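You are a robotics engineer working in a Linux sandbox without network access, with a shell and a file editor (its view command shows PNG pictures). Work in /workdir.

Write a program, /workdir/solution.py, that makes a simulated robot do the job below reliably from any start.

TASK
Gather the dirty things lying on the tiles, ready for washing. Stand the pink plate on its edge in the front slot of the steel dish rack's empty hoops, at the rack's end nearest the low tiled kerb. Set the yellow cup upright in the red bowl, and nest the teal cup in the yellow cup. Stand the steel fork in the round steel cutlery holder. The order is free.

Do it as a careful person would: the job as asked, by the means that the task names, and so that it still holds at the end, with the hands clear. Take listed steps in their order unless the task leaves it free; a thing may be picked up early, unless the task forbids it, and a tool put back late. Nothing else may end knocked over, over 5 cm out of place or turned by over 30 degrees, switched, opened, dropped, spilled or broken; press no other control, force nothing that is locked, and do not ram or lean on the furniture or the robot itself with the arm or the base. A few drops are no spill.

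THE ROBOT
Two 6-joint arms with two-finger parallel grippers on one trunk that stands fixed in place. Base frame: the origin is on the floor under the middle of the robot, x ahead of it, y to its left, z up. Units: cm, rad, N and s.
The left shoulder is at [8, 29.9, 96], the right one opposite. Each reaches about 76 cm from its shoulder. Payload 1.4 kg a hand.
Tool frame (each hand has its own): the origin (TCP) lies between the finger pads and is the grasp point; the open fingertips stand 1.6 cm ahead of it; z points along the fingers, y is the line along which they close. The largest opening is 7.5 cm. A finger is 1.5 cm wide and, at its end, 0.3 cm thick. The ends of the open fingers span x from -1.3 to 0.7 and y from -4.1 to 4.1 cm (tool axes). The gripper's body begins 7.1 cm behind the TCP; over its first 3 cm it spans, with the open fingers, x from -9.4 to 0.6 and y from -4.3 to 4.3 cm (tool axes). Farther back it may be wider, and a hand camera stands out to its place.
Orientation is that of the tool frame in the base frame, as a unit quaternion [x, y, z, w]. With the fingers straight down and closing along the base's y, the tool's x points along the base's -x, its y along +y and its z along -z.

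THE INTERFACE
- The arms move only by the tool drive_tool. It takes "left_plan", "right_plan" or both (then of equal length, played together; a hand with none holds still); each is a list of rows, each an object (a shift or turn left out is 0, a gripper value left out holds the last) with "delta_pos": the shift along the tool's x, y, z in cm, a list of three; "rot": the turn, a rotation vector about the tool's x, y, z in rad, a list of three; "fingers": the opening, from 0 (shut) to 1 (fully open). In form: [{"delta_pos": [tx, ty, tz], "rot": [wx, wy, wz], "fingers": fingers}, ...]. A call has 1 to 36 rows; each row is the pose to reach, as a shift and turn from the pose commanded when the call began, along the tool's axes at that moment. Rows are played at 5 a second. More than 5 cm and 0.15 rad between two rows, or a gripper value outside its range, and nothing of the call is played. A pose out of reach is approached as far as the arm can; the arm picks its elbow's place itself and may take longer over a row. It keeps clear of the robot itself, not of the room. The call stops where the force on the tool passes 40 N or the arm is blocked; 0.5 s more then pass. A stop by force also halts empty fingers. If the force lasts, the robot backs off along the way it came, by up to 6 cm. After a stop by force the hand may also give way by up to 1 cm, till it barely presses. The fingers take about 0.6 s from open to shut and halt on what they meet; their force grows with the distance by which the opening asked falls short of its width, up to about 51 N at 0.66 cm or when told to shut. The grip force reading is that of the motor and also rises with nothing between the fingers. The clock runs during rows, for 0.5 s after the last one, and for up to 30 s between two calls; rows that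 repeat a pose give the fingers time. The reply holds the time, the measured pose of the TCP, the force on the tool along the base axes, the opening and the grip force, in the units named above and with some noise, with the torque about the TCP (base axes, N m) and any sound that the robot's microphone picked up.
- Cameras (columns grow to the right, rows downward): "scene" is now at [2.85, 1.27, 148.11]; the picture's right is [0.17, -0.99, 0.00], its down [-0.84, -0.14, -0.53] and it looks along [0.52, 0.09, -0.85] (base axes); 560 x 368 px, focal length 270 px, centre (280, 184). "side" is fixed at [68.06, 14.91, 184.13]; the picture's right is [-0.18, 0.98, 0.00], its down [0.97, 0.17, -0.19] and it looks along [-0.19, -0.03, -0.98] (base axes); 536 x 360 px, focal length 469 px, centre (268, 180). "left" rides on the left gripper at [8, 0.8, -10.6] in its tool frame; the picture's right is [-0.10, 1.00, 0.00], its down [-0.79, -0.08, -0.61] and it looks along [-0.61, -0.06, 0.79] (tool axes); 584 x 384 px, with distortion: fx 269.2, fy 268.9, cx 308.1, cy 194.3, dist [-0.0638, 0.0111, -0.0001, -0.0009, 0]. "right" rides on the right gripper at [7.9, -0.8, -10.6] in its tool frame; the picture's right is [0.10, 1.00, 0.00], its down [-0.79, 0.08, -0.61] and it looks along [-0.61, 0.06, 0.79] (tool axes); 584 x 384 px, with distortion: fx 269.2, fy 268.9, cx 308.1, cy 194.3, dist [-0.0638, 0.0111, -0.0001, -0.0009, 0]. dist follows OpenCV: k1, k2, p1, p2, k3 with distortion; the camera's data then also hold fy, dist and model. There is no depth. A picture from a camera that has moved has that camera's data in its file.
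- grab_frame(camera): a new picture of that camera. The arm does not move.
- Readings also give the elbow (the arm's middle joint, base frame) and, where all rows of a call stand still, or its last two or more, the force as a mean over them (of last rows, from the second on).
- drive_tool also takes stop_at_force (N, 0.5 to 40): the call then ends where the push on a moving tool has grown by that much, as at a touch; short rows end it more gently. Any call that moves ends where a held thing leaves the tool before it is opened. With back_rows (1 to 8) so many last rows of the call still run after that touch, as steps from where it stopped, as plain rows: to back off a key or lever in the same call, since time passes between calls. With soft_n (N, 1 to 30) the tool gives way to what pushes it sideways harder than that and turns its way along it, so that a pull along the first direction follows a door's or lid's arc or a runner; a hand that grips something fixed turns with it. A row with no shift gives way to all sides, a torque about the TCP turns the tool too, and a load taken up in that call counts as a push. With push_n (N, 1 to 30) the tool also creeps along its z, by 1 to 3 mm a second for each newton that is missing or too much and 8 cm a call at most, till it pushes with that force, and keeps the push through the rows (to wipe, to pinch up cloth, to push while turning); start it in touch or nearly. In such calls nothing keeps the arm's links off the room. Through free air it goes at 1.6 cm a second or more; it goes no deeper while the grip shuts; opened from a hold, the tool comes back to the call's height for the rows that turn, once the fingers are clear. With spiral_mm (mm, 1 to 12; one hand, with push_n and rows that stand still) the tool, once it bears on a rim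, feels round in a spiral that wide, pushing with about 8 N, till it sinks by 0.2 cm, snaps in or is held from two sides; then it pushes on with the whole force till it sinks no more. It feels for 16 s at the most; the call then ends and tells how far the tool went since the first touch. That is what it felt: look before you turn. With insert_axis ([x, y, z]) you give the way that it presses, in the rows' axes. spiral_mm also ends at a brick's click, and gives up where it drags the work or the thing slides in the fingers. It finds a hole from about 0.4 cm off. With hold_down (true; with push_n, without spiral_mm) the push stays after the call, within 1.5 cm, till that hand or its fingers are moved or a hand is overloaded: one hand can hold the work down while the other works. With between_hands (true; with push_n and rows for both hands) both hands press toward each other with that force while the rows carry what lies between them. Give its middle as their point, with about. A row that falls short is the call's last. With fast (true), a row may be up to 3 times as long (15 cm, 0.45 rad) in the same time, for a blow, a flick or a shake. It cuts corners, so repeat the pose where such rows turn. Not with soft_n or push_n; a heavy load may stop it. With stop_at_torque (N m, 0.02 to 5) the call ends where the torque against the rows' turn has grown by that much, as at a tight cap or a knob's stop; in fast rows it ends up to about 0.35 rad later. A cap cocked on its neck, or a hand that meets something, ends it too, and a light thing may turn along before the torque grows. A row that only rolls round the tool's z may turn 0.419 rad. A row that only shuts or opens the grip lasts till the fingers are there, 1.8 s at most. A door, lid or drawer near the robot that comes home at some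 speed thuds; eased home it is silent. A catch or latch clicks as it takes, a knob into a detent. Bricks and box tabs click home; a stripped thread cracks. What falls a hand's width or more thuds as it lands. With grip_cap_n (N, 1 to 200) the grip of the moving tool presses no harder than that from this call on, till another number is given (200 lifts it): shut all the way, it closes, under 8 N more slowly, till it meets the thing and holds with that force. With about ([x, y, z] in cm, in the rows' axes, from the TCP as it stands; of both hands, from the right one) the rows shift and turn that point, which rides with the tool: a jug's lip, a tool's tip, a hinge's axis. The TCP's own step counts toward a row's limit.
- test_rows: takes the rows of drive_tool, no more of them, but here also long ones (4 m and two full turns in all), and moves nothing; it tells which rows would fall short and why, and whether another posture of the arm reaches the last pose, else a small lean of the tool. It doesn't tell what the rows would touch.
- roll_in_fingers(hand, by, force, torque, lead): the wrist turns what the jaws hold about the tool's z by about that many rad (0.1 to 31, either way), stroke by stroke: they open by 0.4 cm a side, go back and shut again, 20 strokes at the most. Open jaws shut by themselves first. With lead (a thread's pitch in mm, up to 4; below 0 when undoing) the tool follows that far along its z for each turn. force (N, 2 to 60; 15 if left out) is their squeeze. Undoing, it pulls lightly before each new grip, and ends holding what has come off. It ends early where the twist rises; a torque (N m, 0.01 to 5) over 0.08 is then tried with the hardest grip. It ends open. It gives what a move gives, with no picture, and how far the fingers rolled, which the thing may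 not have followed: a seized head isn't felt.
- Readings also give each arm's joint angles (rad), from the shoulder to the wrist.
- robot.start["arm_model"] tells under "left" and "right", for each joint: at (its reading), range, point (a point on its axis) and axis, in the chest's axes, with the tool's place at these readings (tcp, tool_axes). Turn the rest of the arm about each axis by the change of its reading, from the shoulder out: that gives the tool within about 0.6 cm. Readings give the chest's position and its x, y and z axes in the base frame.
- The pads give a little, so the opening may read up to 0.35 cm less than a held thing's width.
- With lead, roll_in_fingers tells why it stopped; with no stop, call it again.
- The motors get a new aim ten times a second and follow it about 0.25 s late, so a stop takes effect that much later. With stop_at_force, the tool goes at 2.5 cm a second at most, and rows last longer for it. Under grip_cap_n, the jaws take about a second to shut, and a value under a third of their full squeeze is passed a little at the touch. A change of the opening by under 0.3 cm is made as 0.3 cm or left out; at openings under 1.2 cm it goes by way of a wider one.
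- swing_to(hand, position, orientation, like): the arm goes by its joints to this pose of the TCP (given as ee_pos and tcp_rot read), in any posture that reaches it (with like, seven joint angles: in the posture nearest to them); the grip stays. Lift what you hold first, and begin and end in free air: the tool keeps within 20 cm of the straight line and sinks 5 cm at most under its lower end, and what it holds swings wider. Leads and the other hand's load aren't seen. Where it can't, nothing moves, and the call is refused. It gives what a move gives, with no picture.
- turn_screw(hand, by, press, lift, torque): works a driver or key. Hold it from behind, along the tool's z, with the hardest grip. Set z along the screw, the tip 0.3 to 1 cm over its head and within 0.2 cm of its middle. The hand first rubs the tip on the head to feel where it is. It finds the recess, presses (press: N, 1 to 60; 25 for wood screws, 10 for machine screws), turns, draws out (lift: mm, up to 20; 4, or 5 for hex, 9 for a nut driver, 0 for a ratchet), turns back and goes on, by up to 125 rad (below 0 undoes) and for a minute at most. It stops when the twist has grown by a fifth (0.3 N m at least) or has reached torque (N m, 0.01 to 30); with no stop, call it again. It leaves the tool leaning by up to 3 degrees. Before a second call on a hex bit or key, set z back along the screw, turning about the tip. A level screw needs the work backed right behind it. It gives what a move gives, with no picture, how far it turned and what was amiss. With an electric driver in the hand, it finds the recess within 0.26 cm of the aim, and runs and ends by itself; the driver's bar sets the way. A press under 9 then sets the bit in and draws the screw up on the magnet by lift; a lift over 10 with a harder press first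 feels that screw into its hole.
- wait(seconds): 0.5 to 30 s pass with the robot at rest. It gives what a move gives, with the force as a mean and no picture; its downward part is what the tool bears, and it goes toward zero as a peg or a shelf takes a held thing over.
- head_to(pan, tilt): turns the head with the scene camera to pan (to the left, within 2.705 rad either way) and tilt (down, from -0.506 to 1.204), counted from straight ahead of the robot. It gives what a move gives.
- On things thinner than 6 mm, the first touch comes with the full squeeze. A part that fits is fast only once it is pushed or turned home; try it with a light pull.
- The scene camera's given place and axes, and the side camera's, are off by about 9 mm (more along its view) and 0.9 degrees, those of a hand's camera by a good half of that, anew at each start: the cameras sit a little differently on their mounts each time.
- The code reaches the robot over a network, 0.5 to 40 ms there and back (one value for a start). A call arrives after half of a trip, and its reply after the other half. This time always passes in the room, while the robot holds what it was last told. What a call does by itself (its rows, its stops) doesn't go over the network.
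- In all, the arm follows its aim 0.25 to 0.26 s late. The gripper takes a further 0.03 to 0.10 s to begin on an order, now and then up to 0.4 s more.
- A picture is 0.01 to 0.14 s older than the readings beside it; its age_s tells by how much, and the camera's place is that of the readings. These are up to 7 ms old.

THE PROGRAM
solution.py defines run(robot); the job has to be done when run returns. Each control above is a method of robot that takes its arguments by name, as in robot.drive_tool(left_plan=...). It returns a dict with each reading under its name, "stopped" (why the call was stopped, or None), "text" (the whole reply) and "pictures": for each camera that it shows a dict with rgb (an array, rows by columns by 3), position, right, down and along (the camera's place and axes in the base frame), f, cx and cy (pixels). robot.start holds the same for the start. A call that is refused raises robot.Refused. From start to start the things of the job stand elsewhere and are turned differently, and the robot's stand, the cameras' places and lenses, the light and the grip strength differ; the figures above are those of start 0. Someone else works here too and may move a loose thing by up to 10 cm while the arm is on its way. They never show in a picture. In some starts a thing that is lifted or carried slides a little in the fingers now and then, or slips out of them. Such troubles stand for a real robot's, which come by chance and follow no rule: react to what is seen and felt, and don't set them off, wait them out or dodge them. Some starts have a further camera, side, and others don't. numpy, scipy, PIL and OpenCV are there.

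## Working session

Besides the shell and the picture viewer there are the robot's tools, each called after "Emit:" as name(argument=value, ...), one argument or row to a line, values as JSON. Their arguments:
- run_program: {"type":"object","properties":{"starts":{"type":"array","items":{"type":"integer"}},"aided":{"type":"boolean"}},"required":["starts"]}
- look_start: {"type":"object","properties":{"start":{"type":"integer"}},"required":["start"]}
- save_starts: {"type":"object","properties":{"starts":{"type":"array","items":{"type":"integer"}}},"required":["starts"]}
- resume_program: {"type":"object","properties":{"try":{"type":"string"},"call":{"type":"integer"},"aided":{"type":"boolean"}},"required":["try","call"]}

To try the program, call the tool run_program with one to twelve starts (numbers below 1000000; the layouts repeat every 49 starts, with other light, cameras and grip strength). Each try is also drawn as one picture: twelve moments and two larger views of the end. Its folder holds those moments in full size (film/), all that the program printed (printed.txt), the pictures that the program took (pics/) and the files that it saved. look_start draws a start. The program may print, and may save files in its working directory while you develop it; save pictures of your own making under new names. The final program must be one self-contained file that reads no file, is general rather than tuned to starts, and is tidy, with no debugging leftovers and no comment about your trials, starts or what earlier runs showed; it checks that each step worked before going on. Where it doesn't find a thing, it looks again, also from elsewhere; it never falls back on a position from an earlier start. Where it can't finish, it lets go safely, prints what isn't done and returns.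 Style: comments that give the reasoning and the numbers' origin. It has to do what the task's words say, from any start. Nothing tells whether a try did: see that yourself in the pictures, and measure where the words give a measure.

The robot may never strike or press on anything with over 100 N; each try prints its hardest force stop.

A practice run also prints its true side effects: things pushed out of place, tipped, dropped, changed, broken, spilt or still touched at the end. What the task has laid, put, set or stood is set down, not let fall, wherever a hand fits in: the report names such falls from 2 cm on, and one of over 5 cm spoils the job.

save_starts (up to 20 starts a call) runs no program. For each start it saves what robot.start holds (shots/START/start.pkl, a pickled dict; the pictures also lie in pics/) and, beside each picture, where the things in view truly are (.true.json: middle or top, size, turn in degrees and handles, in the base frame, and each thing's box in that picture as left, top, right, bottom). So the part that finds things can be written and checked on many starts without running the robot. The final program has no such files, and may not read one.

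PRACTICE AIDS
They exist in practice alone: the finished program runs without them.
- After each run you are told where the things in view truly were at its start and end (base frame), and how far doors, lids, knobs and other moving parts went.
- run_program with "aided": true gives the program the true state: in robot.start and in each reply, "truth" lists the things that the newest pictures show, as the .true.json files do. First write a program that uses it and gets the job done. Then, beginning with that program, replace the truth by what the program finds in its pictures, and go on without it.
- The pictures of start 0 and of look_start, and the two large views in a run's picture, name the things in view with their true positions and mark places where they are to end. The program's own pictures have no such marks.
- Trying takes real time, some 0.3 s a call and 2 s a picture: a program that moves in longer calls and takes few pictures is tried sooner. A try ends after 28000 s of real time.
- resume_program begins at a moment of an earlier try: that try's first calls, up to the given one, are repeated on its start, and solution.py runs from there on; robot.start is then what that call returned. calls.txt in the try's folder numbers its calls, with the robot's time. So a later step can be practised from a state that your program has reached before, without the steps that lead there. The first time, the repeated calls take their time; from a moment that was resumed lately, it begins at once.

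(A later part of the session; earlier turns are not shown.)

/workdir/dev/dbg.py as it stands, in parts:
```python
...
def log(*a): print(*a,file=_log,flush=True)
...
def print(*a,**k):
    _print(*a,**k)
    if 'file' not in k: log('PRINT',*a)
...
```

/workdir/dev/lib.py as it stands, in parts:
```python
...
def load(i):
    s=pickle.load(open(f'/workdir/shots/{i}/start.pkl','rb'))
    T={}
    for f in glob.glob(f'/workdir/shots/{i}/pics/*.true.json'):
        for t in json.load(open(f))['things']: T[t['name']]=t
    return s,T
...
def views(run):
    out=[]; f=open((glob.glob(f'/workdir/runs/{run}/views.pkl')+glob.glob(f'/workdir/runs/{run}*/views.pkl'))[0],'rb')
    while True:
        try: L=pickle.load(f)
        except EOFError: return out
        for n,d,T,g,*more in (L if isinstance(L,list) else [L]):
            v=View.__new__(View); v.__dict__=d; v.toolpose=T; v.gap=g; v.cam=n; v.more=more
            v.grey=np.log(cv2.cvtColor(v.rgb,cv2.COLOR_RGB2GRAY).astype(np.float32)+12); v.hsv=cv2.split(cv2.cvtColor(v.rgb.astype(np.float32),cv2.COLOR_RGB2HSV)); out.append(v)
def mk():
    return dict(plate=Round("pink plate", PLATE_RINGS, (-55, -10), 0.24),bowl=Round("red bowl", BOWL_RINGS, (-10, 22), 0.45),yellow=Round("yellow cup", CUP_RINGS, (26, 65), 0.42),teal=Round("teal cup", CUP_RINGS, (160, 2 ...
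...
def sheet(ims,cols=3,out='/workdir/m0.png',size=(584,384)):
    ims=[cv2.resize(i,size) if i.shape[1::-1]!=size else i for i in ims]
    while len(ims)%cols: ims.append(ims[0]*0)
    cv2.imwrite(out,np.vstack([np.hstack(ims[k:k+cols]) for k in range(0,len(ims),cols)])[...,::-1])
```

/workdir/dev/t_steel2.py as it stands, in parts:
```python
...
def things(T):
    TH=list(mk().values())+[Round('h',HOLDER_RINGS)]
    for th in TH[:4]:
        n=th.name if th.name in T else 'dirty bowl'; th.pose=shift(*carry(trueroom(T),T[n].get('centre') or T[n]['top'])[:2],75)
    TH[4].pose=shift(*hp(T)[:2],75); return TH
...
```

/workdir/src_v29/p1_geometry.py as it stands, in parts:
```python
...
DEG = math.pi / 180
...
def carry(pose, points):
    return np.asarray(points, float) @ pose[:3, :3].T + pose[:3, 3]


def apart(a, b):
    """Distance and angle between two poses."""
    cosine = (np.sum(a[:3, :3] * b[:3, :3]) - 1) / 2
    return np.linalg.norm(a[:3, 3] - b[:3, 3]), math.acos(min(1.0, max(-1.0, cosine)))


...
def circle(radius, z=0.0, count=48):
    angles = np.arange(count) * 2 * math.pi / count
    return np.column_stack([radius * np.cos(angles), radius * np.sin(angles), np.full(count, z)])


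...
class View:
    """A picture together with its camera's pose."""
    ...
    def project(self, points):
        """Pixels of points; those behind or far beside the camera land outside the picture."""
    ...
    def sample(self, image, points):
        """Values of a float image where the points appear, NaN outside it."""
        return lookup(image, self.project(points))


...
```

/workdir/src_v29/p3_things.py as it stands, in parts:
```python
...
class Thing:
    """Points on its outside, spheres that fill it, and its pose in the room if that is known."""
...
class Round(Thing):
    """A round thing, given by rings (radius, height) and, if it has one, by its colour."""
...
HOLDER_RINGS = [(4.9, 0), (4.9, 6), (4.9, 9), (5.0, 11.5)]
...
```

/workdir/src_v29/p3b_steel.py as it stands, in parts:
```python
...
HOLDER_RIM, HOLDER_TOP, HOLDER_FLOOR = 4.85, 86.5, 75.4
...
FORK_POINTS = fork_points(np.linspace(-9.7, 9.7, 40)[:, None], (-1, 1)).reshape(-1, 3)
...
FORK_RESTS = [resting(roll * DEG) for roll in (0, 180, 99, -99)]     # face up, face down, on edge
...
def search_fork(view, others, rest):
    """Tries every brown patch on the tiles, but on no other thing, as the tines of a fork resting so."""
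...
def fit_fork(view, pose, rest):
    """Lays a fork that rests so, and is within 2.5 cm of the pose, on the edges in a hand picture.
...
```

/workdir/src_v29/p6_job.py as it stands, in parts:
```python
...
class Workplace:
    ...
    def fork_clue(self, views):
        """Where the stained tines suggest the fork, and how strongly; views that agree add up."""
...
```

View /workdir/m0.png

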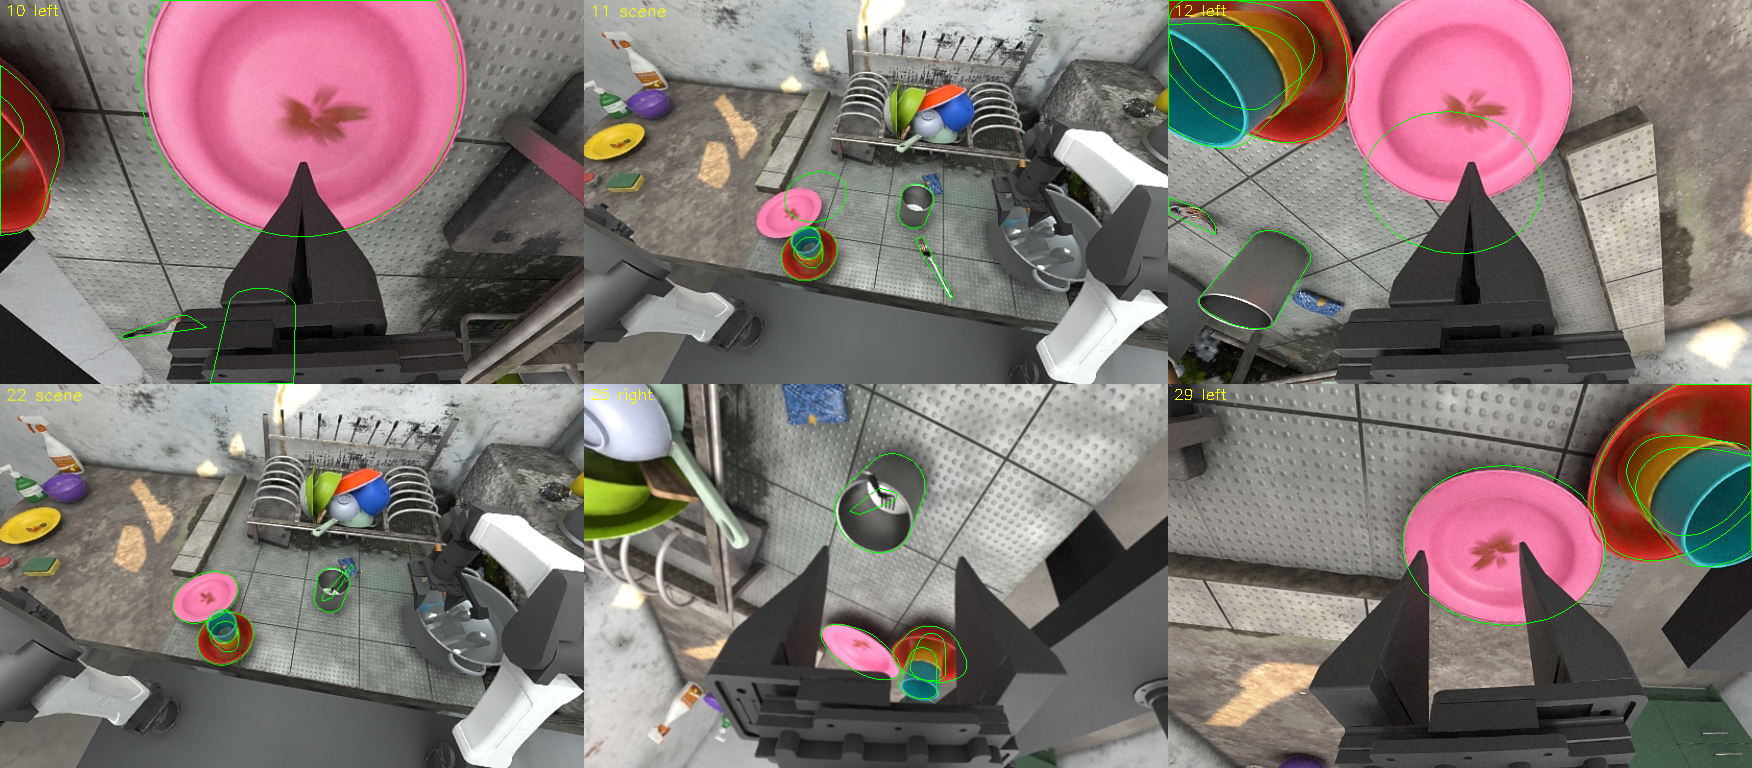

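```bash
cd /workdir/dev; cat > t_clue.py <<'E'
from lib import *
class R: pass
def place_for(v):
    p=Workplace.__new__(Workplace)
    T=mk(); p.plate,p.bowl,p.yellow,p.teal=T['plate'],T['bowl'],T['yellow'],T['teal']
    p.holder=Round("cutlery holder",HOLDER_RINGS); p.fork=Thing('fork',FORK_POINTS)
    p.dishes=[p.bowl,p.teal,p.yellow,p.plate]; p.things=[*p.dishes,p.holder,p.fork]; p.doubtful=set(); p.placed=set()
    for t in p.things: t.pose=v.more[0][t.name]
    return p
if __name__=='__main__':
    V=views(sys.argv[1]); ks=[int(a) for a in sys.argv[2:]]
    p=place_for(V[ks[-1]]); ims=[]
    for k in ks:
        v=V[k]; im=v.rgb.copy()
        for j,rest in enumerate(FORK_RESTS):
            pose,s=search_fork(v,p.things[:-1],rest)
            if pose is not None:
                print(k,v.cam,j,pose[:3,3],round(math.atan2(pose[1,0],pose[0,0])/DEG),'%.3f'%s, 'fit %.2f'%fit_fork(v,pose,rest)[1] if v.cam!='scene' else '')
                for u in v.project(carry(pose,FORK_POINTS)):
                    if np.all(np.isfinite(u)): cv2.circle(im,(int(u[0]),int(u[1])),1,[(0,255,0),(0,255,255),(255,255,0),(0,0,255)][j],-1)
        ims.append(im)
    print(p.fork_clue([V[k] for k in ks]))
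    sheet(ims,2,size=(876,576))
E
OMP_NUM_THREADS=1 python3 t_clue.py 037_start210 22 25
```

```text
25 right 0 [-45.16   3.52  74.99] 86 0.201 fit 0.25
25 right 1 [-37.34   7.97  76.39] -167 0.242 fit 0.14
25 right 2 [-46.31   2.81  76.25] 81 0.286 fit 0.30
25 right 3 [-37.51   7.61  76.25] -167 0.252 fit 0.13
(array([[  0.16,   0.15,   0.98, -46.31],
       [  0.99,  -0.08,  -0.15,   2.81],
       [  0.06,   0.99,  -0.16,  76.25],
       [  0.  ,   0.  ,   0.  ,   1.  ]]), np.float32(0.25199935))
```

View /workdir/m0.png

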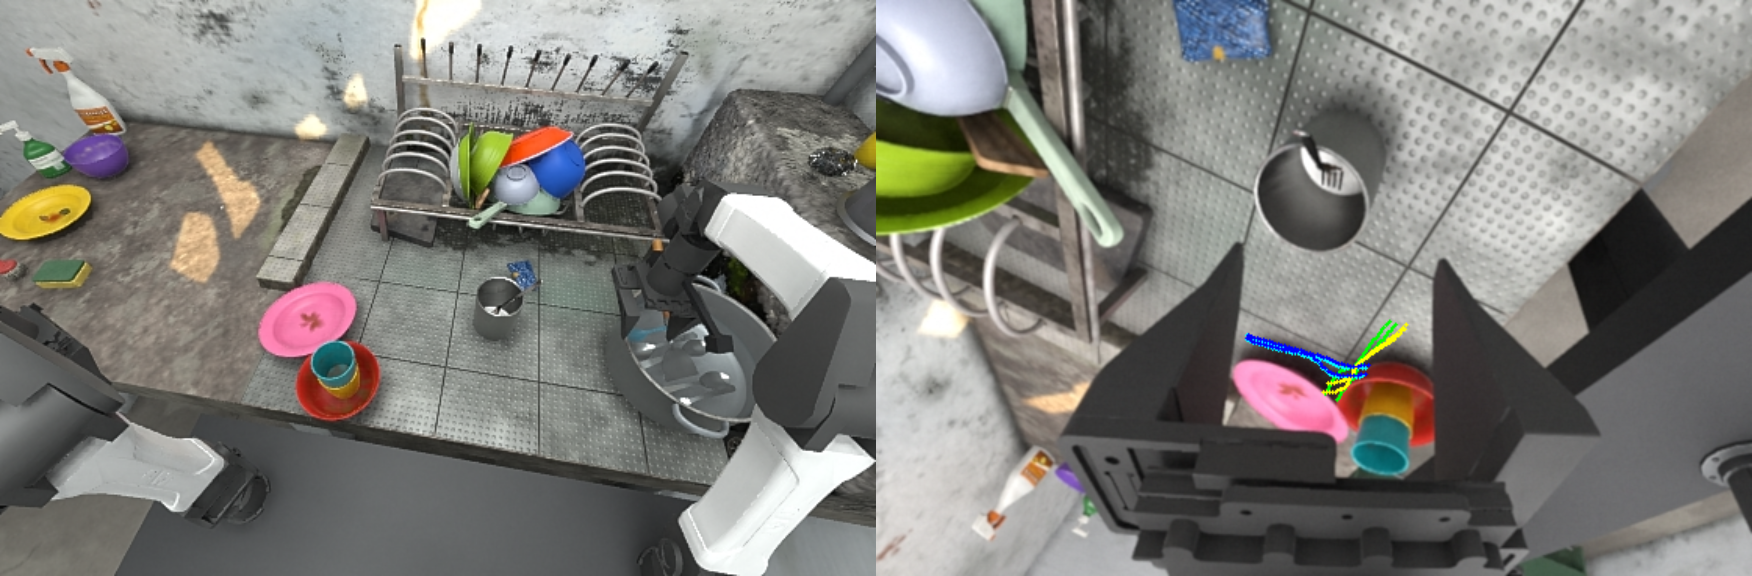

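```bash
cd /workdir/dev; nproc; ls /workdir/runs/*/views.pkl | wc -l; cat > t_stand.py <<'E'
from lib import *
from multiprocessing import Pool
import re
def pairs(run):
    """scene views with both arms parked, labelled by whether the fork truly stands in the holder"""
    L=open(f'/workdir/runs/{run}/log.txt').read().split('\n')
    if not any('TRUE fork' in l for l in L): return []
    try: V=views(run)
    except Exception: return []
    fork=None; out=[]
    for l in L:
        m=re.match(r'\s+TRUE fork \[(.*?)\] tilt (\d+)',l)
        if m: fork=np.array(m.group(1).split(),float)
        m=re.match(r'\s+overview (\d+)',l)
        if m and int(m.group(1))<len(V):
            v=V[int(m.group(1))]
            if len(v.more)<2 or any(n for n,h,T in v.more[1]) or fork is None: continue
            H=v.more[0].get('cutlery holder')
            d=dict(v.__dict__); 
            for k in('grey','hsv'): d.pop(k)
            out.append((run,int(m.group(1)),d,H,fork))
    return out
if __name__=='__main__':
    runs=sorted(p.split('/')[-2] for p in glob.glob('/workdir/runs/*/views.pkl'))
    with Pool(4) as P: R=P.map(pairs,runs)
    R=[r for r in R if r]
    pickle.dump(R,open('stand.pkl','wb')); print(len(R),sum(map(len,R)))
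E
OMP_NUM_THREADS=1 timeout 500 python3 t_stand.py
```

```text
2
130
125 912
```

```bash
cd /workdir; cat src/p1_geometry.py | sed -n 1,216p
```

```text
"""Gathers the dirty things: the cups into the bowl, the plate into the rack, the fork into the holder.

The tile joints and the rack's hoops fix a frame of the room, and every picture is registered
against the joints. That also corrects the arms, whose readings are some degrees off. Dishes are
found by colour and outline, steel things by their shape. For each step, the grips of both arms are
ranked by how far they stay from obstacles and from the joints' ends; a thing that lies too
awkwardly for any of them is first brought to a better spot. After each step everything is looked
for afresh, which checks the step and takes care of what was moved or has slipped.
"""
import copy
import itertools
import math

import cv2
import numpy as np
from scipy.ndimage import gaussian_filter1d, map_coordinates
from scipy.optimize import least_squares
from scipy.sparse.csgraph import dijkstra
from scipy.spatial.transform import Rotation


class Trouble(Exception):
    """A step did not work out; the message says what was seen or felt."""


# --------------------------------------------------------------------------------------------
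# Geometry. Poses are 4 x 4 matrices, lengths are in cm.
# --------------------------------------------------------------------------------------------
DEG = math.pi / 180
UP = np.array([0.0, 0.0, 1.0])


def unit(v):
    return np.asarray(v, float) / np.linalg.norm(v)


def shift(x=0.0, y=0.0, z=0.0):
    pose = np.eye(4)
    pose[:3, 3] = x, y, z
    return pose


def turn(axis, angle):
    """Turn about x (0), y (1) or z (2)."""
    pose = np.eye(4)
    a, b = (axis + 1) % 3, (axis + 2) % 3
    pose[a, a] = pose[b, b] = math.cos(angle)
    pose[b, a] = math.sin(angle)
    pose[a, b] = -pose[b, a]
    return pose


def twist(six):
    """The pose made of a shift and a rotation vector."""
    pose = shift(*six[:3])
    pose[:3, :3] = cv2.Rodrigues(np.array(six[3:], float))[0]
    return pose


def untwist(pose):
    return np.r_[pose[:3, 3], Rotation.from_matrix(pose[:3, :3]).as_rotvec()]


def inverse(pose):
    back = np.eye(4)
    back[:3, :3] = pose[:3, :3].T
    back[:3, 3] = -pose[:3, :3].T @ pose[:3, 3]
    return back


def carry(pose, points):
    return np.asarray(points, float) @ pose[:3, :3].T + pose[:3, 3]


def apart(a, b):
    """Distance and angle between two poses."""
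    cosine = (np.sum(a[:3, :3] * b[:3, :3]) - 1) / 2
    return np.linalg.norm(a[:3, 3] - b[:3, 3]), math.acos(min(1.0, max(-1.0, cosine)))


def nudge(pose, pivot, six):
    """A pose shifted and turned along the room's axes, about a point in its own frame."""
    middle = carry(pose, pivot)
    return shift(*middle) @ twist(six) @ shift(*-middle) @ pose


def between(a, b, count):
    """Evenly spaced poses after a, up to b."""
    step = untwist(inverse(a) @ b)
    return [a @ twist(step * (k + 1) / count) for k in range(count)]


def circle(radius, z=0.0, count=48):
    angles = np.arange(count) * 2 * math.pi / count
    return np.column_stack([radius * np.cos(angles), radius * np.sin(angles), np.full(count, z)])


def jacobian(function, x, step=1e-4):
    at_x = function(x)
    return np.column_stack([(function(x + step * e) - at_x) / step for e in np.eye(len(x))])


# --------------------------------------------------------------------------------------------
# Arm kinematics, in closed form from the axes in robot.start["arm_model"]: a turning base,
# three parallel joints, a sideways joint and a roll. The left arm counts three joints the
# other way round.
# --------------------------------------------------------------------------------------------
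UPPER_ARM, FOREARM, WRIST_LINK, FOREARM_KINK = 26.4, 25.225, 7.4, 0.2405
WRIST_IN_TOOL = np.array([-4.4, 0.0, -16.63])
JOINT_LOW = np.array([-2.583, -1.536, 0.035, -1.536, 0.035, -2.059])
JOINT_HIGH = np.array([3.019, 2.059, 3.054, 1.536, 3.107, 2.059])
FINGERS_DOWN = np.diag([-1.0, 1.0, -1.0, 1.0])
FULL_GAP = 7.5


def links(side, q):
    """Poses of upper arm, forearm, wrist link and tool in the base frame; side is 1 for left."""
    upper = shift(6, 30 * side, 96) @ turn(2, -side * q[0]) @ shift(2) @ turn(1, q[1])
    fore = upper @ shift(z=UPPER_ARM) @ turn(1, q[2])
    wrist = (fore @ turn(1, -FOREARM_KINK) @ shift(z=FOREARM)
             @ turn(1, q[3] + FOREARM_KINK - math.pi) @ shift(z=-WRIST_LINK))
    tool = (wrist @ turn(0, side * (q[4] - math.pi / 2)) @ turn(2, side * q[5])
            @ FINGERS_DOWN @ shift(*-WRIST_IN_TOOL))
    return upper, fore, wrist, tool


def forward(side, q):
    return links(side, q)[3]


def backward(side, tool):
    """Joint angles for a tool pose, elbow up, or None if it is too far away."""
    x, y, z = carry(tool, WRIST_IN_TOOL) - (6, 30 * side, 96)
    yaw = math.atan2(y, x)
    local = turn(2, -yaw) @ tool @ FINGERS_DOWN
    pitch = math.atan2(local[0, 2], local[2, 2])
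    sideways = math.asin(min(1.0, max(-1.0, -local[1, 2])))
    roll = math.atan2(local[1, 0], local[1, 1])
    out = math.hypot(x, y) - 2 + WRIST_LINK * math.sin(pitch)
    up = z + WRIST_LINK * math.cos(pitch)
    cosine = (out ** 2 + up ** 2 - UPPER_ARM ** 2 - FOREARM ** 2) / (2 * UPPER_ARM * FOREARM)
    if abs(cosine) > 1:
        return None
    bend = math.acos(cosine)
    lift = math.atan2(out, up) - math.atan2(FOREARM * math.sin(bend), UPPER_ARM + FOREARM * cosine)
    elbow = bend + FOREARM_KINK
    return np.array([-side * yaw, lift, elbow, pitch + math.pi - lift - elbow,
                     math.pi / 2 + side * sideways, side * roll])


def slack(q):
    """How far (rad) a posture stays from the joints' ends and from a fully stretched elbow."""
    if q is None:
        return -1.0
    return min((q - JOINT_LOW).min(), (JOINT_HIGH - q).min(), (q[2] - FOREARM_KINK) / 2)


# --------------------------------------------------------------------------------------------
# Pictures
# --------------------------------------------------------------------------------------------
class View:
    """A picture together with its camera's pose."""

    def __init__(self, picture):
        self.rgb = picture["rgb"]
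        u, _, v = np.linalg.svd(np.column_stack([picture[k] for k in ("right", "down", "along")]))
        self.pose = shift(*picture["position"])
        self.pose[:3, :3] = u @ v
        self.focal = np.array([picture["f"], picture.get("fy", picture["f"])], float)
        self.centre = np.array([picture["cx"], picture["cy"]], float)
        self.distortion = np.array(picture.get("dist", [0] * 5), float)
        # Logarithmic grey makes contrasts the same under any exposure.
        self.grey = np.log(cv2.cvtColor(self.rgb, cv2.COLOR_RGB2GRAY).astype(np.float32) + 12)
        self.hsv = cv2.split(cv2.cvtColor(self.rgb.astype(np.float32), cv2.COLOR_RGB2HSV))

    def at(self, pose):
        other = copy.copy(self)
        other.pose = pose
        return other

    def project(self, points):
        """Pixels of points; those behind or far beside the camera land outside the picture."""
        local = (np.asarray(points, float) - self.pose[:3, 3]) @ self.pose[:3, :3]
        depth = np.maximum(local[..., 2], 1e-3)
        x, y = local[..., 0] / depth, local[..., 1] / depth
        k1, k2, p1, p2, k3 = self.distortion
        r2 = np.minimum(x * x + y * y, 2.5)
        gain = 1 + r2 * (k1 + r2 * (k2 + r2 * k3))
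        bent = np.stack([x * gain + 2 * p1 * x * y + p2 * (r2 + 2 * x * x),
                         y * gain + 2 * p2 * x * y + p1 * (r2 + 2 * y * y)], -1)
        return np.where(local[..., 2:] > 1, bent * self.focal + self.centre, -999.0)

    def rays(self, pixels):
        (fx, fy), (cx, cy) = self.focal, self.centre
        lens = np.array([[fx, 0, cx], [0, fy, cy], [0, 0, 1]])
        flat = cv2.undistortPoints(np.array(pixels, float).reshape(-1, 1, 2), lens, self.distortion)
        return np.column_stack([flat[:, 0], np.ones(len(flat))]) @ self.pose[:3, :3].T

    def on_level(self, pixels, z):
        rays, eye = self.rays(pixels), self.pose[:3, 3]
        return eye + rays * ((z - eye[2]) / rays[:, 2:])

    def sample(self, image, points):
        """Values of a float image where the points appear, NaN outside it."""
        return lookup(image, self.project(points))


def grid(xs, ys, z):
    return np.stack([*np.meshgrid(xs, ys, indexing="ij"), np.full((len(xs), len(ys)), z)], -1)


def lookup(image, pixels):
    flat = pixels.reshape(-1, 2).astype(np.float32)
    padded = np.resize(flat, (-(-len(flat) // 1024), 1024, 2))   # remap wants a modest 2-D map
    values = cv2.remap(image, padded, None, cv2.INTER_LINEAR, borderValue=(np.nan,) * 4)
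    return values.reshape(-1, *image.shape[2:])[:len(flat)].reshape(pixels.shape[:-1] + image.shape[2:])
```

```bash
cd /workdir/dev; cat > t_stand2.py <<'E'
from lib import *
R=pickle.load(open('stand.pkl','rb'))
def mkv(d):
    v=View.__new__(View); v.__dict__=dict(d); v.grey=np.log(cv2.cvtColor(v.rgb,cv2.COLOR_RGB2GRAY).astype(np.float32)+12); return v
def standing(before,after,holder):
    change=after.grey-before.grey
    change=np.abs(change-cv2.medianBlur(change,5)*0-np.median(change))
    thin=cv2.morphologyEx(change,cv2.MORPH_TOPHAT,np.ones((7,7)))
    rims=circle(HOLDER_RIM-0.3,HOLDER_TOP,120)[:,None]; feet=np.vstack([circle(r,HOLDER_FLOOR,16) for r in (2,4)])
    ways=rims-feet; ways/=np.linalg.norm(ways,axis=-1,keepdims=True)
    lines=feet+ways*np.linspace(9,19,21)[:,None,None,None]+(*holder[:2,3],0)
    return np.nan_to_num(np.percentile(after.sample(thin,lines),Q,axis=0)).max()
if __name__=='__main__':
  for Q in (20,35,50):
    pos=[];neg=[]
    for r in R:
        last=None
        for run,k,d,H,f in r:
            v=mkv(d); inside=f[2]>81 and H is not None and math.dist(f[:2],H[:2,3])<6
            if last is not None and H is not None and apart(last.pose,v.pose)[1]<0.02:
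                (pos if inside else neg).append((round(float(standing(last,v,H)),3),run,k))
            if not inside: last=v
    pos.sort();neg.sort()
    print(Q,len(pos),len(neg)); print(pos[:8],np.percentile([p[0] for p in pos],[10,50])); print(neg[-10:],np.percentile([p[0] for p in neg],[50,90,99]))
E
OMP_NUM_THREADS=1 timeout 500 python3 t_stand2.py
```

```text
20 193 588
[(0.035, '026_start83', 32), (0.037, '026_start83', 34), (0.049, '037_start181', 37), (0.053, '037_start181', 39), (0.057, '037_start230', 31), (0.077, '011_start2', 14), (0.086, '032_start181', 42), (0.088, '017_start34', 44)] [0.16 0.4 ]
[(0.234, '033_start279', 10), (0.241, '021_start36', 19), (0.248, '026_start83', 12), (0.254, '016_start14', 23), (0.278, '026_start34', 11), (0.336, '017_start36', 23), (0.559, '017_start36', 25), (0.636, '018_start7', 14), (0.957, '026_start16', 23), (1.023, '012_start36', 23)] [0.04 0.07 0.26]
35 193 588
[(0.052, '026_start83', 34), (0.057, '037_start181', 37), (0.059, '037_start181', 39), (0.079, '026_start83', 32), (0.106, '037_start230', 31), (0.119, '011_start2', 14), (0.127, '017_start34', 46), (0.133, '032_start181', 42)] [0.23 0.53]
[(0.283, '032_start183', 20), (0.289, '026_start83', 12), (0.29, '016_start14', 23), (0.317, '021_start36', 19), (0.371, '026_start34', 11), (0.525, '017_start36', 23), (0.606, '017_start36', 25), (0.717, '018_start7', 14), (0.973, '026_start16', 23), (1.263, '012_start36', 23)] [0.04 0.1  0.32]
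50 193 588
[(0.064, '037_start181', 39), (0.066, '037_start181', 37), (0.133, '026_start83', 32), (0.135, '026_start83', 34), (0.141, '011_start2', 14), (0.162, '037_start230', 31), (0.165, '026_start34', 37), (0.179, '017_start34', 44)] [0.37 0.91]
[(0.416, '021_start34', 33), (0.426, '021_start34', 29), (0.469, '026_start34', 11), (0.534, '021_start34', 10), (0.575, '026_start34', 29), (0.816, '018_start7', 14), (0.989, '026_start16', 23), (1.015, '017_start36', 23), (1.051, '017_start36', 25), (1.568, '012_start36', 23)] [0.06 0.14 0.54]
```

```bash
cd /workdir/dev; cat > t_stand3.py <<'E'
from t_stand2 import *
want=[a.split(':') for a in sys.argv[1:]]
ims=[]
for wr,wk in want:
  for r in R:
    last=None
    for run,k,d,H,f in r:
        if run!=wr: break
        v=mkv(d); inside=f[2]>81 and H is not None and math.dist(f[:2],H[:2,3])<6
        if k==int(wk):
            u=v.project(carry(H,(0,0,11))).astype(int); s=np.s_[max(0,u[1]-45):u[1]+45,u[0]-45:u[0]+45]
            ch=np.abs(v.grey-last.grey); ch=np.repeat(np.clip(ch*400,0,255).astype(np.uint8)[...,None],3,2)
            im=cv2.resize(np.hstack([last.rgb[s],v.rgb[s],ch[s]]),(600,200)); cv2.putText(im,f'{run} {k} {inside}',(5,15),0,.5,(255,255,0),1); ims.append(im)
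        if not inside: last=v
sheet(ims,3,size=(600,200))
E
OMP_NUM_THREADS=1 python3 t_stand3.py 026_start83:32 037_start181:37 037_start230:31 011_start2:14 032_start181:42 017_start34:44 033_start279:10 021_start36:19 026_start83:12 016_start14:23 026_start34:11 017_start36:23 018_start7:14 026_start16:23 012_start36:23
```

```text
(no output)
```

View /workdir/m0.png

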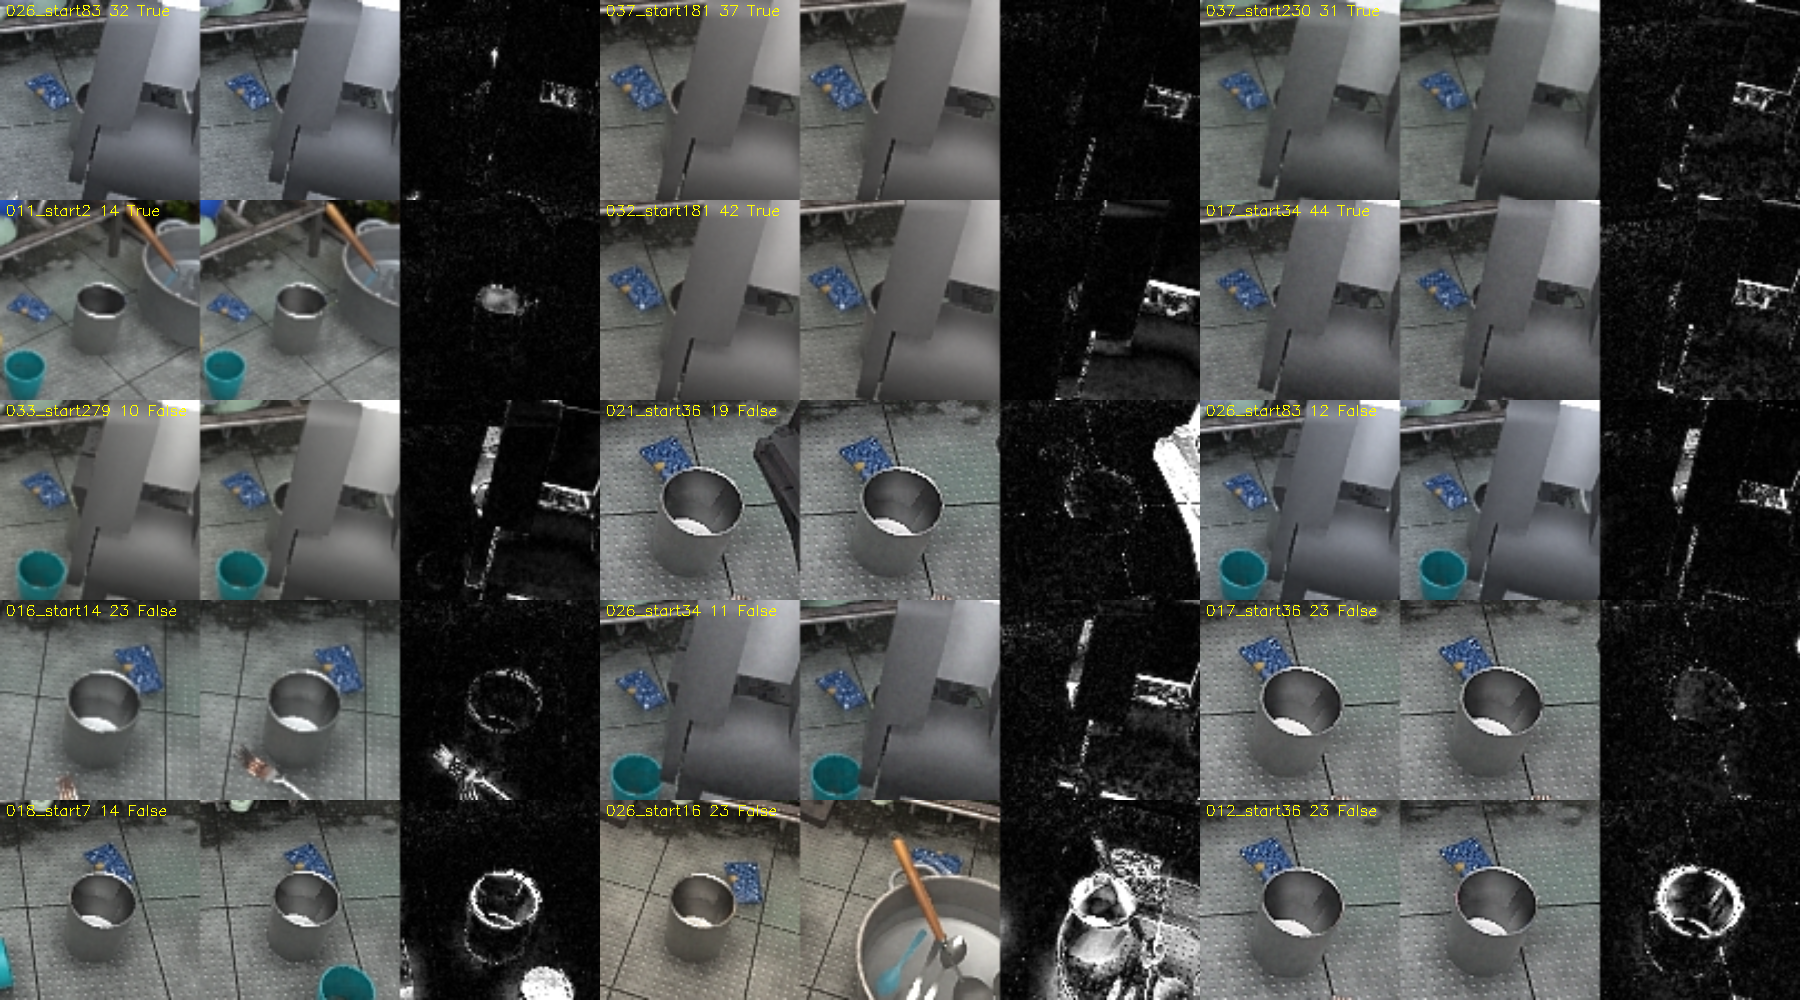

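```bash
cd /workdir; sed -n 36,56p runs/037_start210/calls.txt | cut -c1-200; cat dev/resume.py; cat src/p4_space.py; grep -n -A45 "^>rack_plate" runs/037_start200/log.txt | cut -c1-260 | head -120
```

```text
36 71.0 s drive_tool
37 71.0 s grab_frame
38 72.0 s drive_tool
39 72.8 s drive_tool
40 74.5 s drive_tool
41 75.7 s drive_tool
42 77.2 s drive_tool
43 80.9 s drive_tool
44 81.0 s grab_frame
45 88.5 s drive_tool
46 88.5 s grab_frame
47 90.3 s drive_tool
48 91.0 s drive_tool
49 92.0 s drive_tool
50 95.5 s drive_tool
51 97.7 s drive_tool
52 103.0 s drive_tool
53 103.0 s grab_frame
54 106.8 s drive_tool
55 106.8 s grab_frame
56 111.7 s drive_tool


# ---- resuming ----
_run_dbg=run
class _Res:
    def __init__(s,r):
        s.r=r; s.start=dict(r.wait(seconds=0.5)); s.start['pictures']={c:r.grab_frame(camera=c)['pictures'][c] for c in('scene','left','right')}
    def __getattr__(s,n): return getattr(s.r,n)
def run(robot): _run_dbg(_Res(robot))


# --------------------------------------------------------------------------------------------
# Free space. The robot and its load are clouds of spheres (x, y, z, radius); the room is made
# of boxes and upright cylinders.
# --------------------------------------------------------------------------------------------
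FIXED_BOXES = np.array([                       # x from, to; y from, to; z from, to
    (-200, 200, -200, 200, 0, TILES),          # the counter's level
    (37, 200, -200, 200, 0, 250),              # back wall
    (-200, 200, -200, -95, 0, 250),            # side wall
    (-60, 37, -95, -77.5, 0, 104),             # ledge along it
    (-48, 37, -95, -82, 0, 135),               # what stands on the ledge
    (-45, -41, -90, -65.5, 109.5, 122),        # tap
    (-51, -41, -76, -71.5, 118, 122.5),        # its lever
    (-31, 37, 24, 33, 0, 80),                  # kerb
    (-11.5, 30, -62, 9.5, 0, RAIL_TOP + 0.3),  # rack up to its rails
    (-12, 0, -7, 13, 0, 78),                   # slab under the rack's foot
    (-21, -10, -35, -27, 0, 77.1),             # scouring sponge
    (2.4, 30, -9, 9, 0, 95),                   # hoops behind the slot
    (-3.6, -2.2, -6, 6, 0, 94.8),              # the first hoop, its top
    (-3.6, -2.2, -9, 9, 0, 92.5),              # and its flanks
    (-6, 30, -62, -9.5, 0, 104),               # dishes in the rack
    (28, 37, -64, 11, 0, 125),                 # the rack's tall back
    (-30, -14, -71, -53.5, 0, 96.5),           # handle of the wok turner, and the pot's far handle
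    (-54.5, -48, -65, -55, 84, 88)], float)    # the pot's near handle
FIXED_CYLINDERS = [(-36, -63, 14.8, 88)]       # x, y, radius, top: the wash pot
# A pan's handle sticks out of the rack. A touch would upset the dishes on it, so it is made 6 mm thicker.
PAN_HANDLE = np.linspace((-16.4, -17.2, 92.8, 2.2), (-4, -23.8, 88, 2.2), 9)
# The robot's shelf and mast in the base frame, from where test_rows says that a hand would meet them.
OWN_BOXES = np.array([(-10, 14.7, -41.7, 41.7, 80.3, 86), (-12, 7, -7, 7, 0, 160)], float)

FINGER_SPHERES = np.array([                    # y counted outward from the pad
    (-0.15, 0.15, 1.15, 0.5), (-0.7, 0.3, -0.3, 1.0), (-0.6, 0.7, -2.5, 1.1), (-3.0, 0.3, -2.5, 1.0),
    (-0.8, 1.3, -5.0, 1.5), (-3.5, 0.8, -5.0, 1.5), (-6.0, 0.3, -5.0, 1.0),
    (-1.0, 1.8, -7.5, 1.6), (-4.4, 1.5, -7.5, 1.8), (-7.8, 1.0, -7.5, 1.6)])
HAND_SPHERES = np.array(
    [(x, y, -8.8, 1.9) for x in (-7.7, -4.4, -1.1) for y in (-2.7, 0, 2.7)]        # the jaws' slide
    + [(-4.4, 0, -12.5, 3.6), (-4.4, 0, -16.6, 4.0)]                               # the motors
    + [(2.0, 0, -12.0, 1.8), (5.2, 0, -12.0, 1.8), (8.7, 0, -11.7, 2.8)])          # the camera
LINK_SPHERES = (
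    np.array([(0, 0, 11, 4.5), (0, 0, 18, 5.0), (0, 0, 26, 6.5)]),                 # upper arm
    np.array([(-5, 0, 2, 6.0), (-6, 0, 9, 4.5), (-6, 0, 15, 4.2), (-6, 0, 20, 4.2), (-6, 0, 24.5, 4.5)]),
    np.array([(0, 0, 3.5, 4.0), (6, 0, 0, 4.0), (4.5, 0, 4.5, 3.5)]))              # wrist link


def hand_spheres(gap):
    finger = FINGER_SPHERES + (0, gap / 2, 0, 0)
    return np.vstack([finger, finger * (1, -1, 1, 1), HAND_SPHERES])


def carry_spheres(pose, spheres):
    return np.column_stack([carry(pose, spheres[:, :3]), spheres[:, 3]])


def box_gaps(spheres, boxes):
    beyond = np.maximum(boxes[:, 0::2] - spheres[:, None, :3], spheres[:, None, :3] - boxes[:, 1::2])
    outside = np.linalg.norm(np.maximum(beyond, 0), axis=2) + np.minimum(beyond.max(2), 0)
    return outside - spheres[:, 3:]


def cylinder_gaps(spheres, cylinders):
    cylinders = np.asarray(cylinders, float)
    aside = np.linalg.norm(spheres[:, None, :2] - cylinders[:, :2], axis=2) - cylinders[:, 2]
    above = spheres[:, 2:3] - cylinders[:, 3]
    outside = np.hypot(np.maximum(aside, 0), np.maximum(above, 0))
    return outside + np.minimum(np.maximum(aside, above), 0) - spheres[:, 3:]


def sphere_gaps(spheres, others):
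    return np.linalg.norm(spheres[:, None, :3] - others[:, :3], axis=2) - spheres[:, 3:] - others[:, 3]
97:>rack_plate
98-   t=79.8 left 34 rows at [-38.41  -2.96  88.61] err [0.09 0.23 0.69] 0.7 deg F [-7.1  5.8 -1.5] gap 7.5 0.0 slack 0.46  
99-  look 11 left sd 0.25
100-   t=84.4 left 18 rows at [-40.67  14.86  93.  ] err [-0.02 -0.44 -0.78] 1.2 deg F [ 2.6 -2.2  0.1] gap 7.5 0.1 slack 0.71  
101-  look 12 left sd 0.26
102-   t=87.1 left 9 rows at [-50.54  -7.57  99.1 ] err [0.09 0.16 0.34] 0.7 deg F [-2.8 11.7 -5.3] gap 7.5 0.1 slack 0.28  
103-  look 13 left sd 0.20
104-   t=89.9 left 10 rows at [-35.52   6.59  85.75] err [-0.03  0.12 -0.72] 1.2 deg F [ 0.3 -0.9 -0.4] gap 7.5 0.1 slack 0.71  
105-  look 14 left sd 0.15
106-   t=92.4 left 8 rows at [-49.63   7.21 100.39] err [-0.03  0.28 -0.24] 0.4 deg F [-1.8  4.5 -3.9] gap 7.5 0.1 slack 0.31  
107-  look 15 left sd 0.15
108->reach_for left pink plate 
109-   t=97.7 left 22 rows at [-37.03  15.98  84.05] err [ 0.15 -0.33  0.99] 1.0 deg F [ 1.  -0.2  3.3] gap 3.0 0.2 slack 0.40  
110-  look 16 left sd 0.28
111->refit  pink plate
112-     -> [-25.94   7.58  75.14] 2
113-   t=99.1 left 4 rows at [-36.4   15.76  79.78] err [-0.1   0.21 -0.1 ] 0.4 deg F [-0.9  0.2  3.6] gap 3.0 0.0 slack 0.29  
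114-   t=99.8 left 1 rows at [-36.25  15.55  79.88] err [0.05 0.01 0.01] 0.2 deg F [-1.   0.1  0.9] gap 3.0 0.1 slack 0.29  
115-   t=101.7 left 7 rows at [-32.61  12.74  77.81] err [0.02 0.02 0.3 ] 1.1 deg F [-1.3  1.8  2.9] gap 3.0 0.1 slack 0.35  
116-   t=102.8 fingers 0 -> 0.48 53.6 [-32.38  12.66  78.08] F [-1.6  1.4  2. ]  
117-   t=104.0 fingers 3.0 -> 2.98 0.1 [-32.38  12.66  78.08] F [-0.4  2.7  2.7]  
118-   t=104.9 left 2 rows at [-32.39  12.56  77.12] err [-0.12  0.11 -0.17] 0.4 deg F [-0.5  0.2  5.1] gap 2.96 0.1 slack 0.38  
119-   t=106.0 fingers 0 -> 0.62 54.7 [-32.12  12.35  77.43] F [0.2 1.3 2.4]  
120->lift left pink plate 
121-   t=107.5 left 5 rows at [-32.56  12.61  80.69] err [-0.44  0.26 -1.74] 3.1 deg F [ 3.1 -1.5 -7. ] gap 0.62 54.3 slack 0.57  
122-!rack_plate: the left arm cannot reach
123-PRINT pink plate: the left arm cannot reach
124->recover
125-   t=109.1 left 5 rows at [-32.65  12.67  85.76] err [-0.09  0.06  0.07] 0.1 deg F [ 3.2 -1.3 -6.4] gap 0.62 54.0 slack 0.59  
126-   t=110.0 left 2 rows at [-32.43  12.44  81.62] err [-0.31  0.09  0.19] 0.8 deg F [-2.2  1.8  2.8] gap 0.62 53.6 slack 0.53  
127-   t=111.7 left 6 rows at [-31.68  12.12  77.44] err [ 0.45 -0.23  0.31] 0.5 deg F [-1.7  1.4  4. ] gap 0.62 53.3 slack 0.37  
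128->let_go left 
129-   t=113.3 fingers 3.12 -> 3.12 0.1 [-31.65  12.12  77.49] F [-0.3  0.4  0. ]  
130->back_out
131-   t=115.0 left 6 rows at [-35.98  15.16  79.75] err [-0.06 -0.23 -0.39] 1.0 deg F [ 2.3 -0.2 -5.1] gap 3.12 0.0 slack 0.25  
132->back_out
133-   t=116.5 left 5 rows at [-40.17  18.5   82.35] err [ 0.08 -0.    0.02] 0.2 deg F [ 1.1 -0.8 -4. ] gap 3.12 0.2 slack 0.19  
134->survey
135-   t=121.9 left 23 rows at [-63.48  57.44 101.87] err [ 0.04 -0.01 -0.25] 1.0 deg F [-0.7 -0.9 -3.1] gap 3.12 0.1 slack 0.09  
136-      TRUE pink plate [-23.28   6.09  76.7 ] tilt 0 yaw 102 [75.0, 78.5] 
137-  overview 17
138->look_at  
139-   t=129.2 left 29 rows at [-27.53  15.28  97.85] err [-0.11  0.17 -0.26] 0.6 deg F [ 1.8 -0.3  0.6] gap 3.12 0.0 slack 0.19  
140-  look 18 left sd 0.16
141-   t=137.8 left 29 rows at [-63.38  57.54 102.14] err [0.06 0.02 0.04] 0.2 deg F [2.3 3.1 1.3] gap 3.12 0.0 slack 0.09  
142-     red bowl ([-50.3, 0.4, 75.2], -1, 0) 
--
148:>rack_plate
149->reach_for left pink plate 
150-   t=146.3 left 34 rows at [-36.38  15.88  82.84] err [-0.21 -0.16 -0.22] 0.3 deg F [ 0.  -0.1  3. ] gap 3.12 0.1 slack 0.37  
151-  look 19 left sd 0.27
152->refit  pink plate
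153-     -> [-24.74   7.6   75.31] 2
154-   t=147.5 left 3 rows at [-35.37  15.59  79.74] err [-0.3  -0.01 -0.3 ] 0.7 deg F [-1.8 -0.8  3.6] gap 3.12 0.1 slack 0.28  
155-   t=148.2 left 1 rows at [-35.1   15.73  79.89] err [-0.04  0.14 -0.16] 0.4 deg F [-0.9 -0.2  2. ] gap 3.12 0.1 slack 0.28  
156-   t=150.1 left 7 rows at [-31.1   12.59  78.34] err [ 0.3  -0.17  0.65] 1.3 deg F [-1.9  1.6  3.9] gap 3.12 0.0 slack 0.34  
157-   t=151.2 fingers 0 -> 0.55 54.0 [-31.2   12.66  78.05] F [-1.   0.5  2.8]  
158->lift left pink plate 
159-   t=152.8 left 5 rows at [-31.44  12.85  81.79] err [-0.24  0.19 -1.26] 1.7 deg F [ 2.4 -1.3 -6.3] gap 0.53 53.4 slack 0.49  
160-   t=161.5 left 35 rows at [-11.24   3.09 112.54] err [-0.04 -0.19  0.37] 0.3 deg F [-16.1   8.3  -7. ] gap 0.53 53.6 slack 0.14  
161->look_in_hand left
162-      TRUE pink plate [ -3.49  -0.47 107.1 ] tilt 131 yaw -151 [95.8, 118.4]   IN HAND est-true [-2.12  0.7  -0.17] est tilt 130
163-  look 20 left sd 0.21
164-     held [-0.83  1.25  9.77] [ 0.01  0.89 -0.45] [ 0.06 -0.45 -0.89]
165-!rack_plate: no arm can take the pink plate and bring it to its place
166-PRINT pink plate: no arm can take the pink plate and bring it to its place
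167->recover
168-   t=171.5 left 39 rows at [-30.93  12.08  82.86] err [ 0.27 -0.58  0.82] 1.1 deg F [-0.1 -1.1  4.3] gap 0.53 54.1 slack 0.49  
169-   t=173.4 left 7 rows at [-31.18  12.56  77.9 ] err [ 0.03 -0.1   0.15] 0.7 deg F [-1.2  1.1 -0.9] gap 0.53 54.3 slack 0.33  
170->let_go left 
171-   t=174.5 fingers 3.0300000000000002 -> 3.03 0.1 [-31.11  12.63  77.94] F [-1.4  0.3  1.4]  
172->back_out
173-   t=176.1 left 5 rows at [-35.27  15.93  80.07] err [ 0.12 -0.01 -0.47] 0.3 deg F [ 1.2 -1.3 -4.6] gap 3.03 0.0 slack 0.21  
174->survey
175-   t=184.9 left 36 rows at [-63.36  57.44 102.2 ] err [ 0.08 -0.08  0.1 ] 0.6 deg F [ 1.4  0.6 -2.1] gap 3.03 0.1 slack 0.08  
176-      TRUE pink plate [-23.19   5.79  76.7 ] tilt 0 yaw 102 [75.0, 78.5] 
177-  overview 21
178->look_at  
179-   t=192.1 left 29 rows at [-27.23  14.8   98.04] err [ 0.03  0.02 -0.08] 0.3 deg F [-12.4   7.4  -5.3] gap 3.03 0.0 slack 0.18  
180-  look 22 left sd 0.15
181-   t=200.8 left 29 rows at [-63.42  57.54 102.13] err [0.   0.04 0.04] 0.3 deg F [2.2 2.1 2. ] gap 3.03 0.0 slack 0.09  
182-     red bowl ([-50.3, 0.4, 75.2], -1, 0) 
183-     teal cup ([-49.4, 0.8, 80.5], -2, 0) PLACED
184-     yellow cup ([-50.3, 0.4, 76.0], 0, 0) PLACED
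185-     pink plate ([-24.4, 6.7, 75.0], 177, 0) 
186-     cutlery holder ([-30.4, -25.4, 75.0], 0, 0) 
187-     fork ([-51.3, -28.8, 75.0], 107, 0) 
188:>rack_plate
189->reach_for left pink plate 
190-   t=209.3 left 34 rows at [-36.89  14.72  82.91] err [-0.18  0.03 -0.14] 0.5 deg F [1.4 0.5 3.5] gap 3.03 0.0 slack 0.43  
191-  look 23 left sd 0.25
192->refit  pink plate
193-     -> [-24.74   7.16  75.33] 177
194-   t=210.5 left 3 rows at [-36.02  14.24  79.83] err [-0.3   0.01 -0.24] 0.4 deg F [-2.   1.5  4.5] gap 3.03 0.0 slack 0.32  
195-   t=211.2 left 1 rows at [-35.71  14.2   80.1 ] err [ 0.01 -0.04  0.03] 0.4 deg F [-0.4  0.1  2.6] gap 3.03 0.0 slack 0.31  
196-   t=213.1 left 7 rows at [-31.63  11.64  78.22] err [ 0.19 -0.08  0.51] 1.2 deg F [-1.8  0.1  2.7] gap 3.03 0.2 slack 0.37  
197-   t=214.2 fingers 0 -> 0.57 53.5 [-31.69  11.7   77.97] F [-2.1  0.6  2.1]  
198->lift left pink plate 
199-   t=215.8 left 5 rows at [-31.92  11.88  81.52] err [-0.22  0.18 -1.44] 2.2 deg F [ 1.7 -0.9 -7.6] gap 0.57 54.3 slack 0.56  
200-   t=225.6 left 39 rows at [-11.27   3.1  112.45] err [-0.07 -0.18  0.27] 0.2 deg F [-13.    6.2  -6.7] gap 0.57 54.0 slack 0.14  
201->look_in_hand left
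202-      TRUE pink plate [ -3.8   -0.86 106.9 ] tilt 130 yaw -145 [95.2, 118.7]   IN HAND est-true [-1.9   1.06 -0.11] est tilt 130
203-  look 24 left sd 0.19
204-     held [-0.45  1.36  9.59] [ 0.04  0.89 -0.46] [ 0.01 -0.46 -0.89]
205-!rack_plate: no arm can take the pink plate and bring it to its place
206-PRINT pink plate: no arm can take the pink plate and bring it to its place
207->recover
208-   t=235.2 left 38 rows at [-31.7   11.51  82.81] err [-0.01 -0.19  0.85] 1.1 deg F [-4.6  2.2  1.5] gap 0.57 54.3 slack 0.52  
209-   t=237.2 left 7 rows at [-31.45  11.61  77.88] err [ 0.24 -0.09  0.22] 0.4 deg F [-2.2  1.2  2.3] gap 0.57 53.9 slack 0.38  
210->let_go left 
211-   t=238.3 fingers 3.07 -> 3.07 0.0 [-31.34  11.64  77.93] F [-1.   0.3  1.9]  
212->back_out
213-   t=240.0 left 6 rows at [-35.75  14.53  79.98] err [ 0.12 -0.02 -0.59] 0.8 deg F [ 3.4 -1.1 -5.6] gap 3.07 0.0 slack 0.29  
214->back_out
215-   t=241.7 left 6 rows at [-40.26  17.52  82.65] err [-0.    0.07 -0.01] 0.2 deg F [ 1.3  0.  -4.1] gap 3.07 0.0 slack 0.23  
216->survey
217-   t=250.1 left 35 rows at [-63.48  57.39 102.2 ] err [-0.05 -0.1   0.11] 0.2 deg F [ 0.2 -1.3 -2.5] gap 3.07 0.0 slack 0.08  
218-      TRUE pink plate [-22.69   5.67  76.7 ] tilt 0 yaw 103 [75.0, 78.5] 
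219-  overview 25
220->look_at  
```

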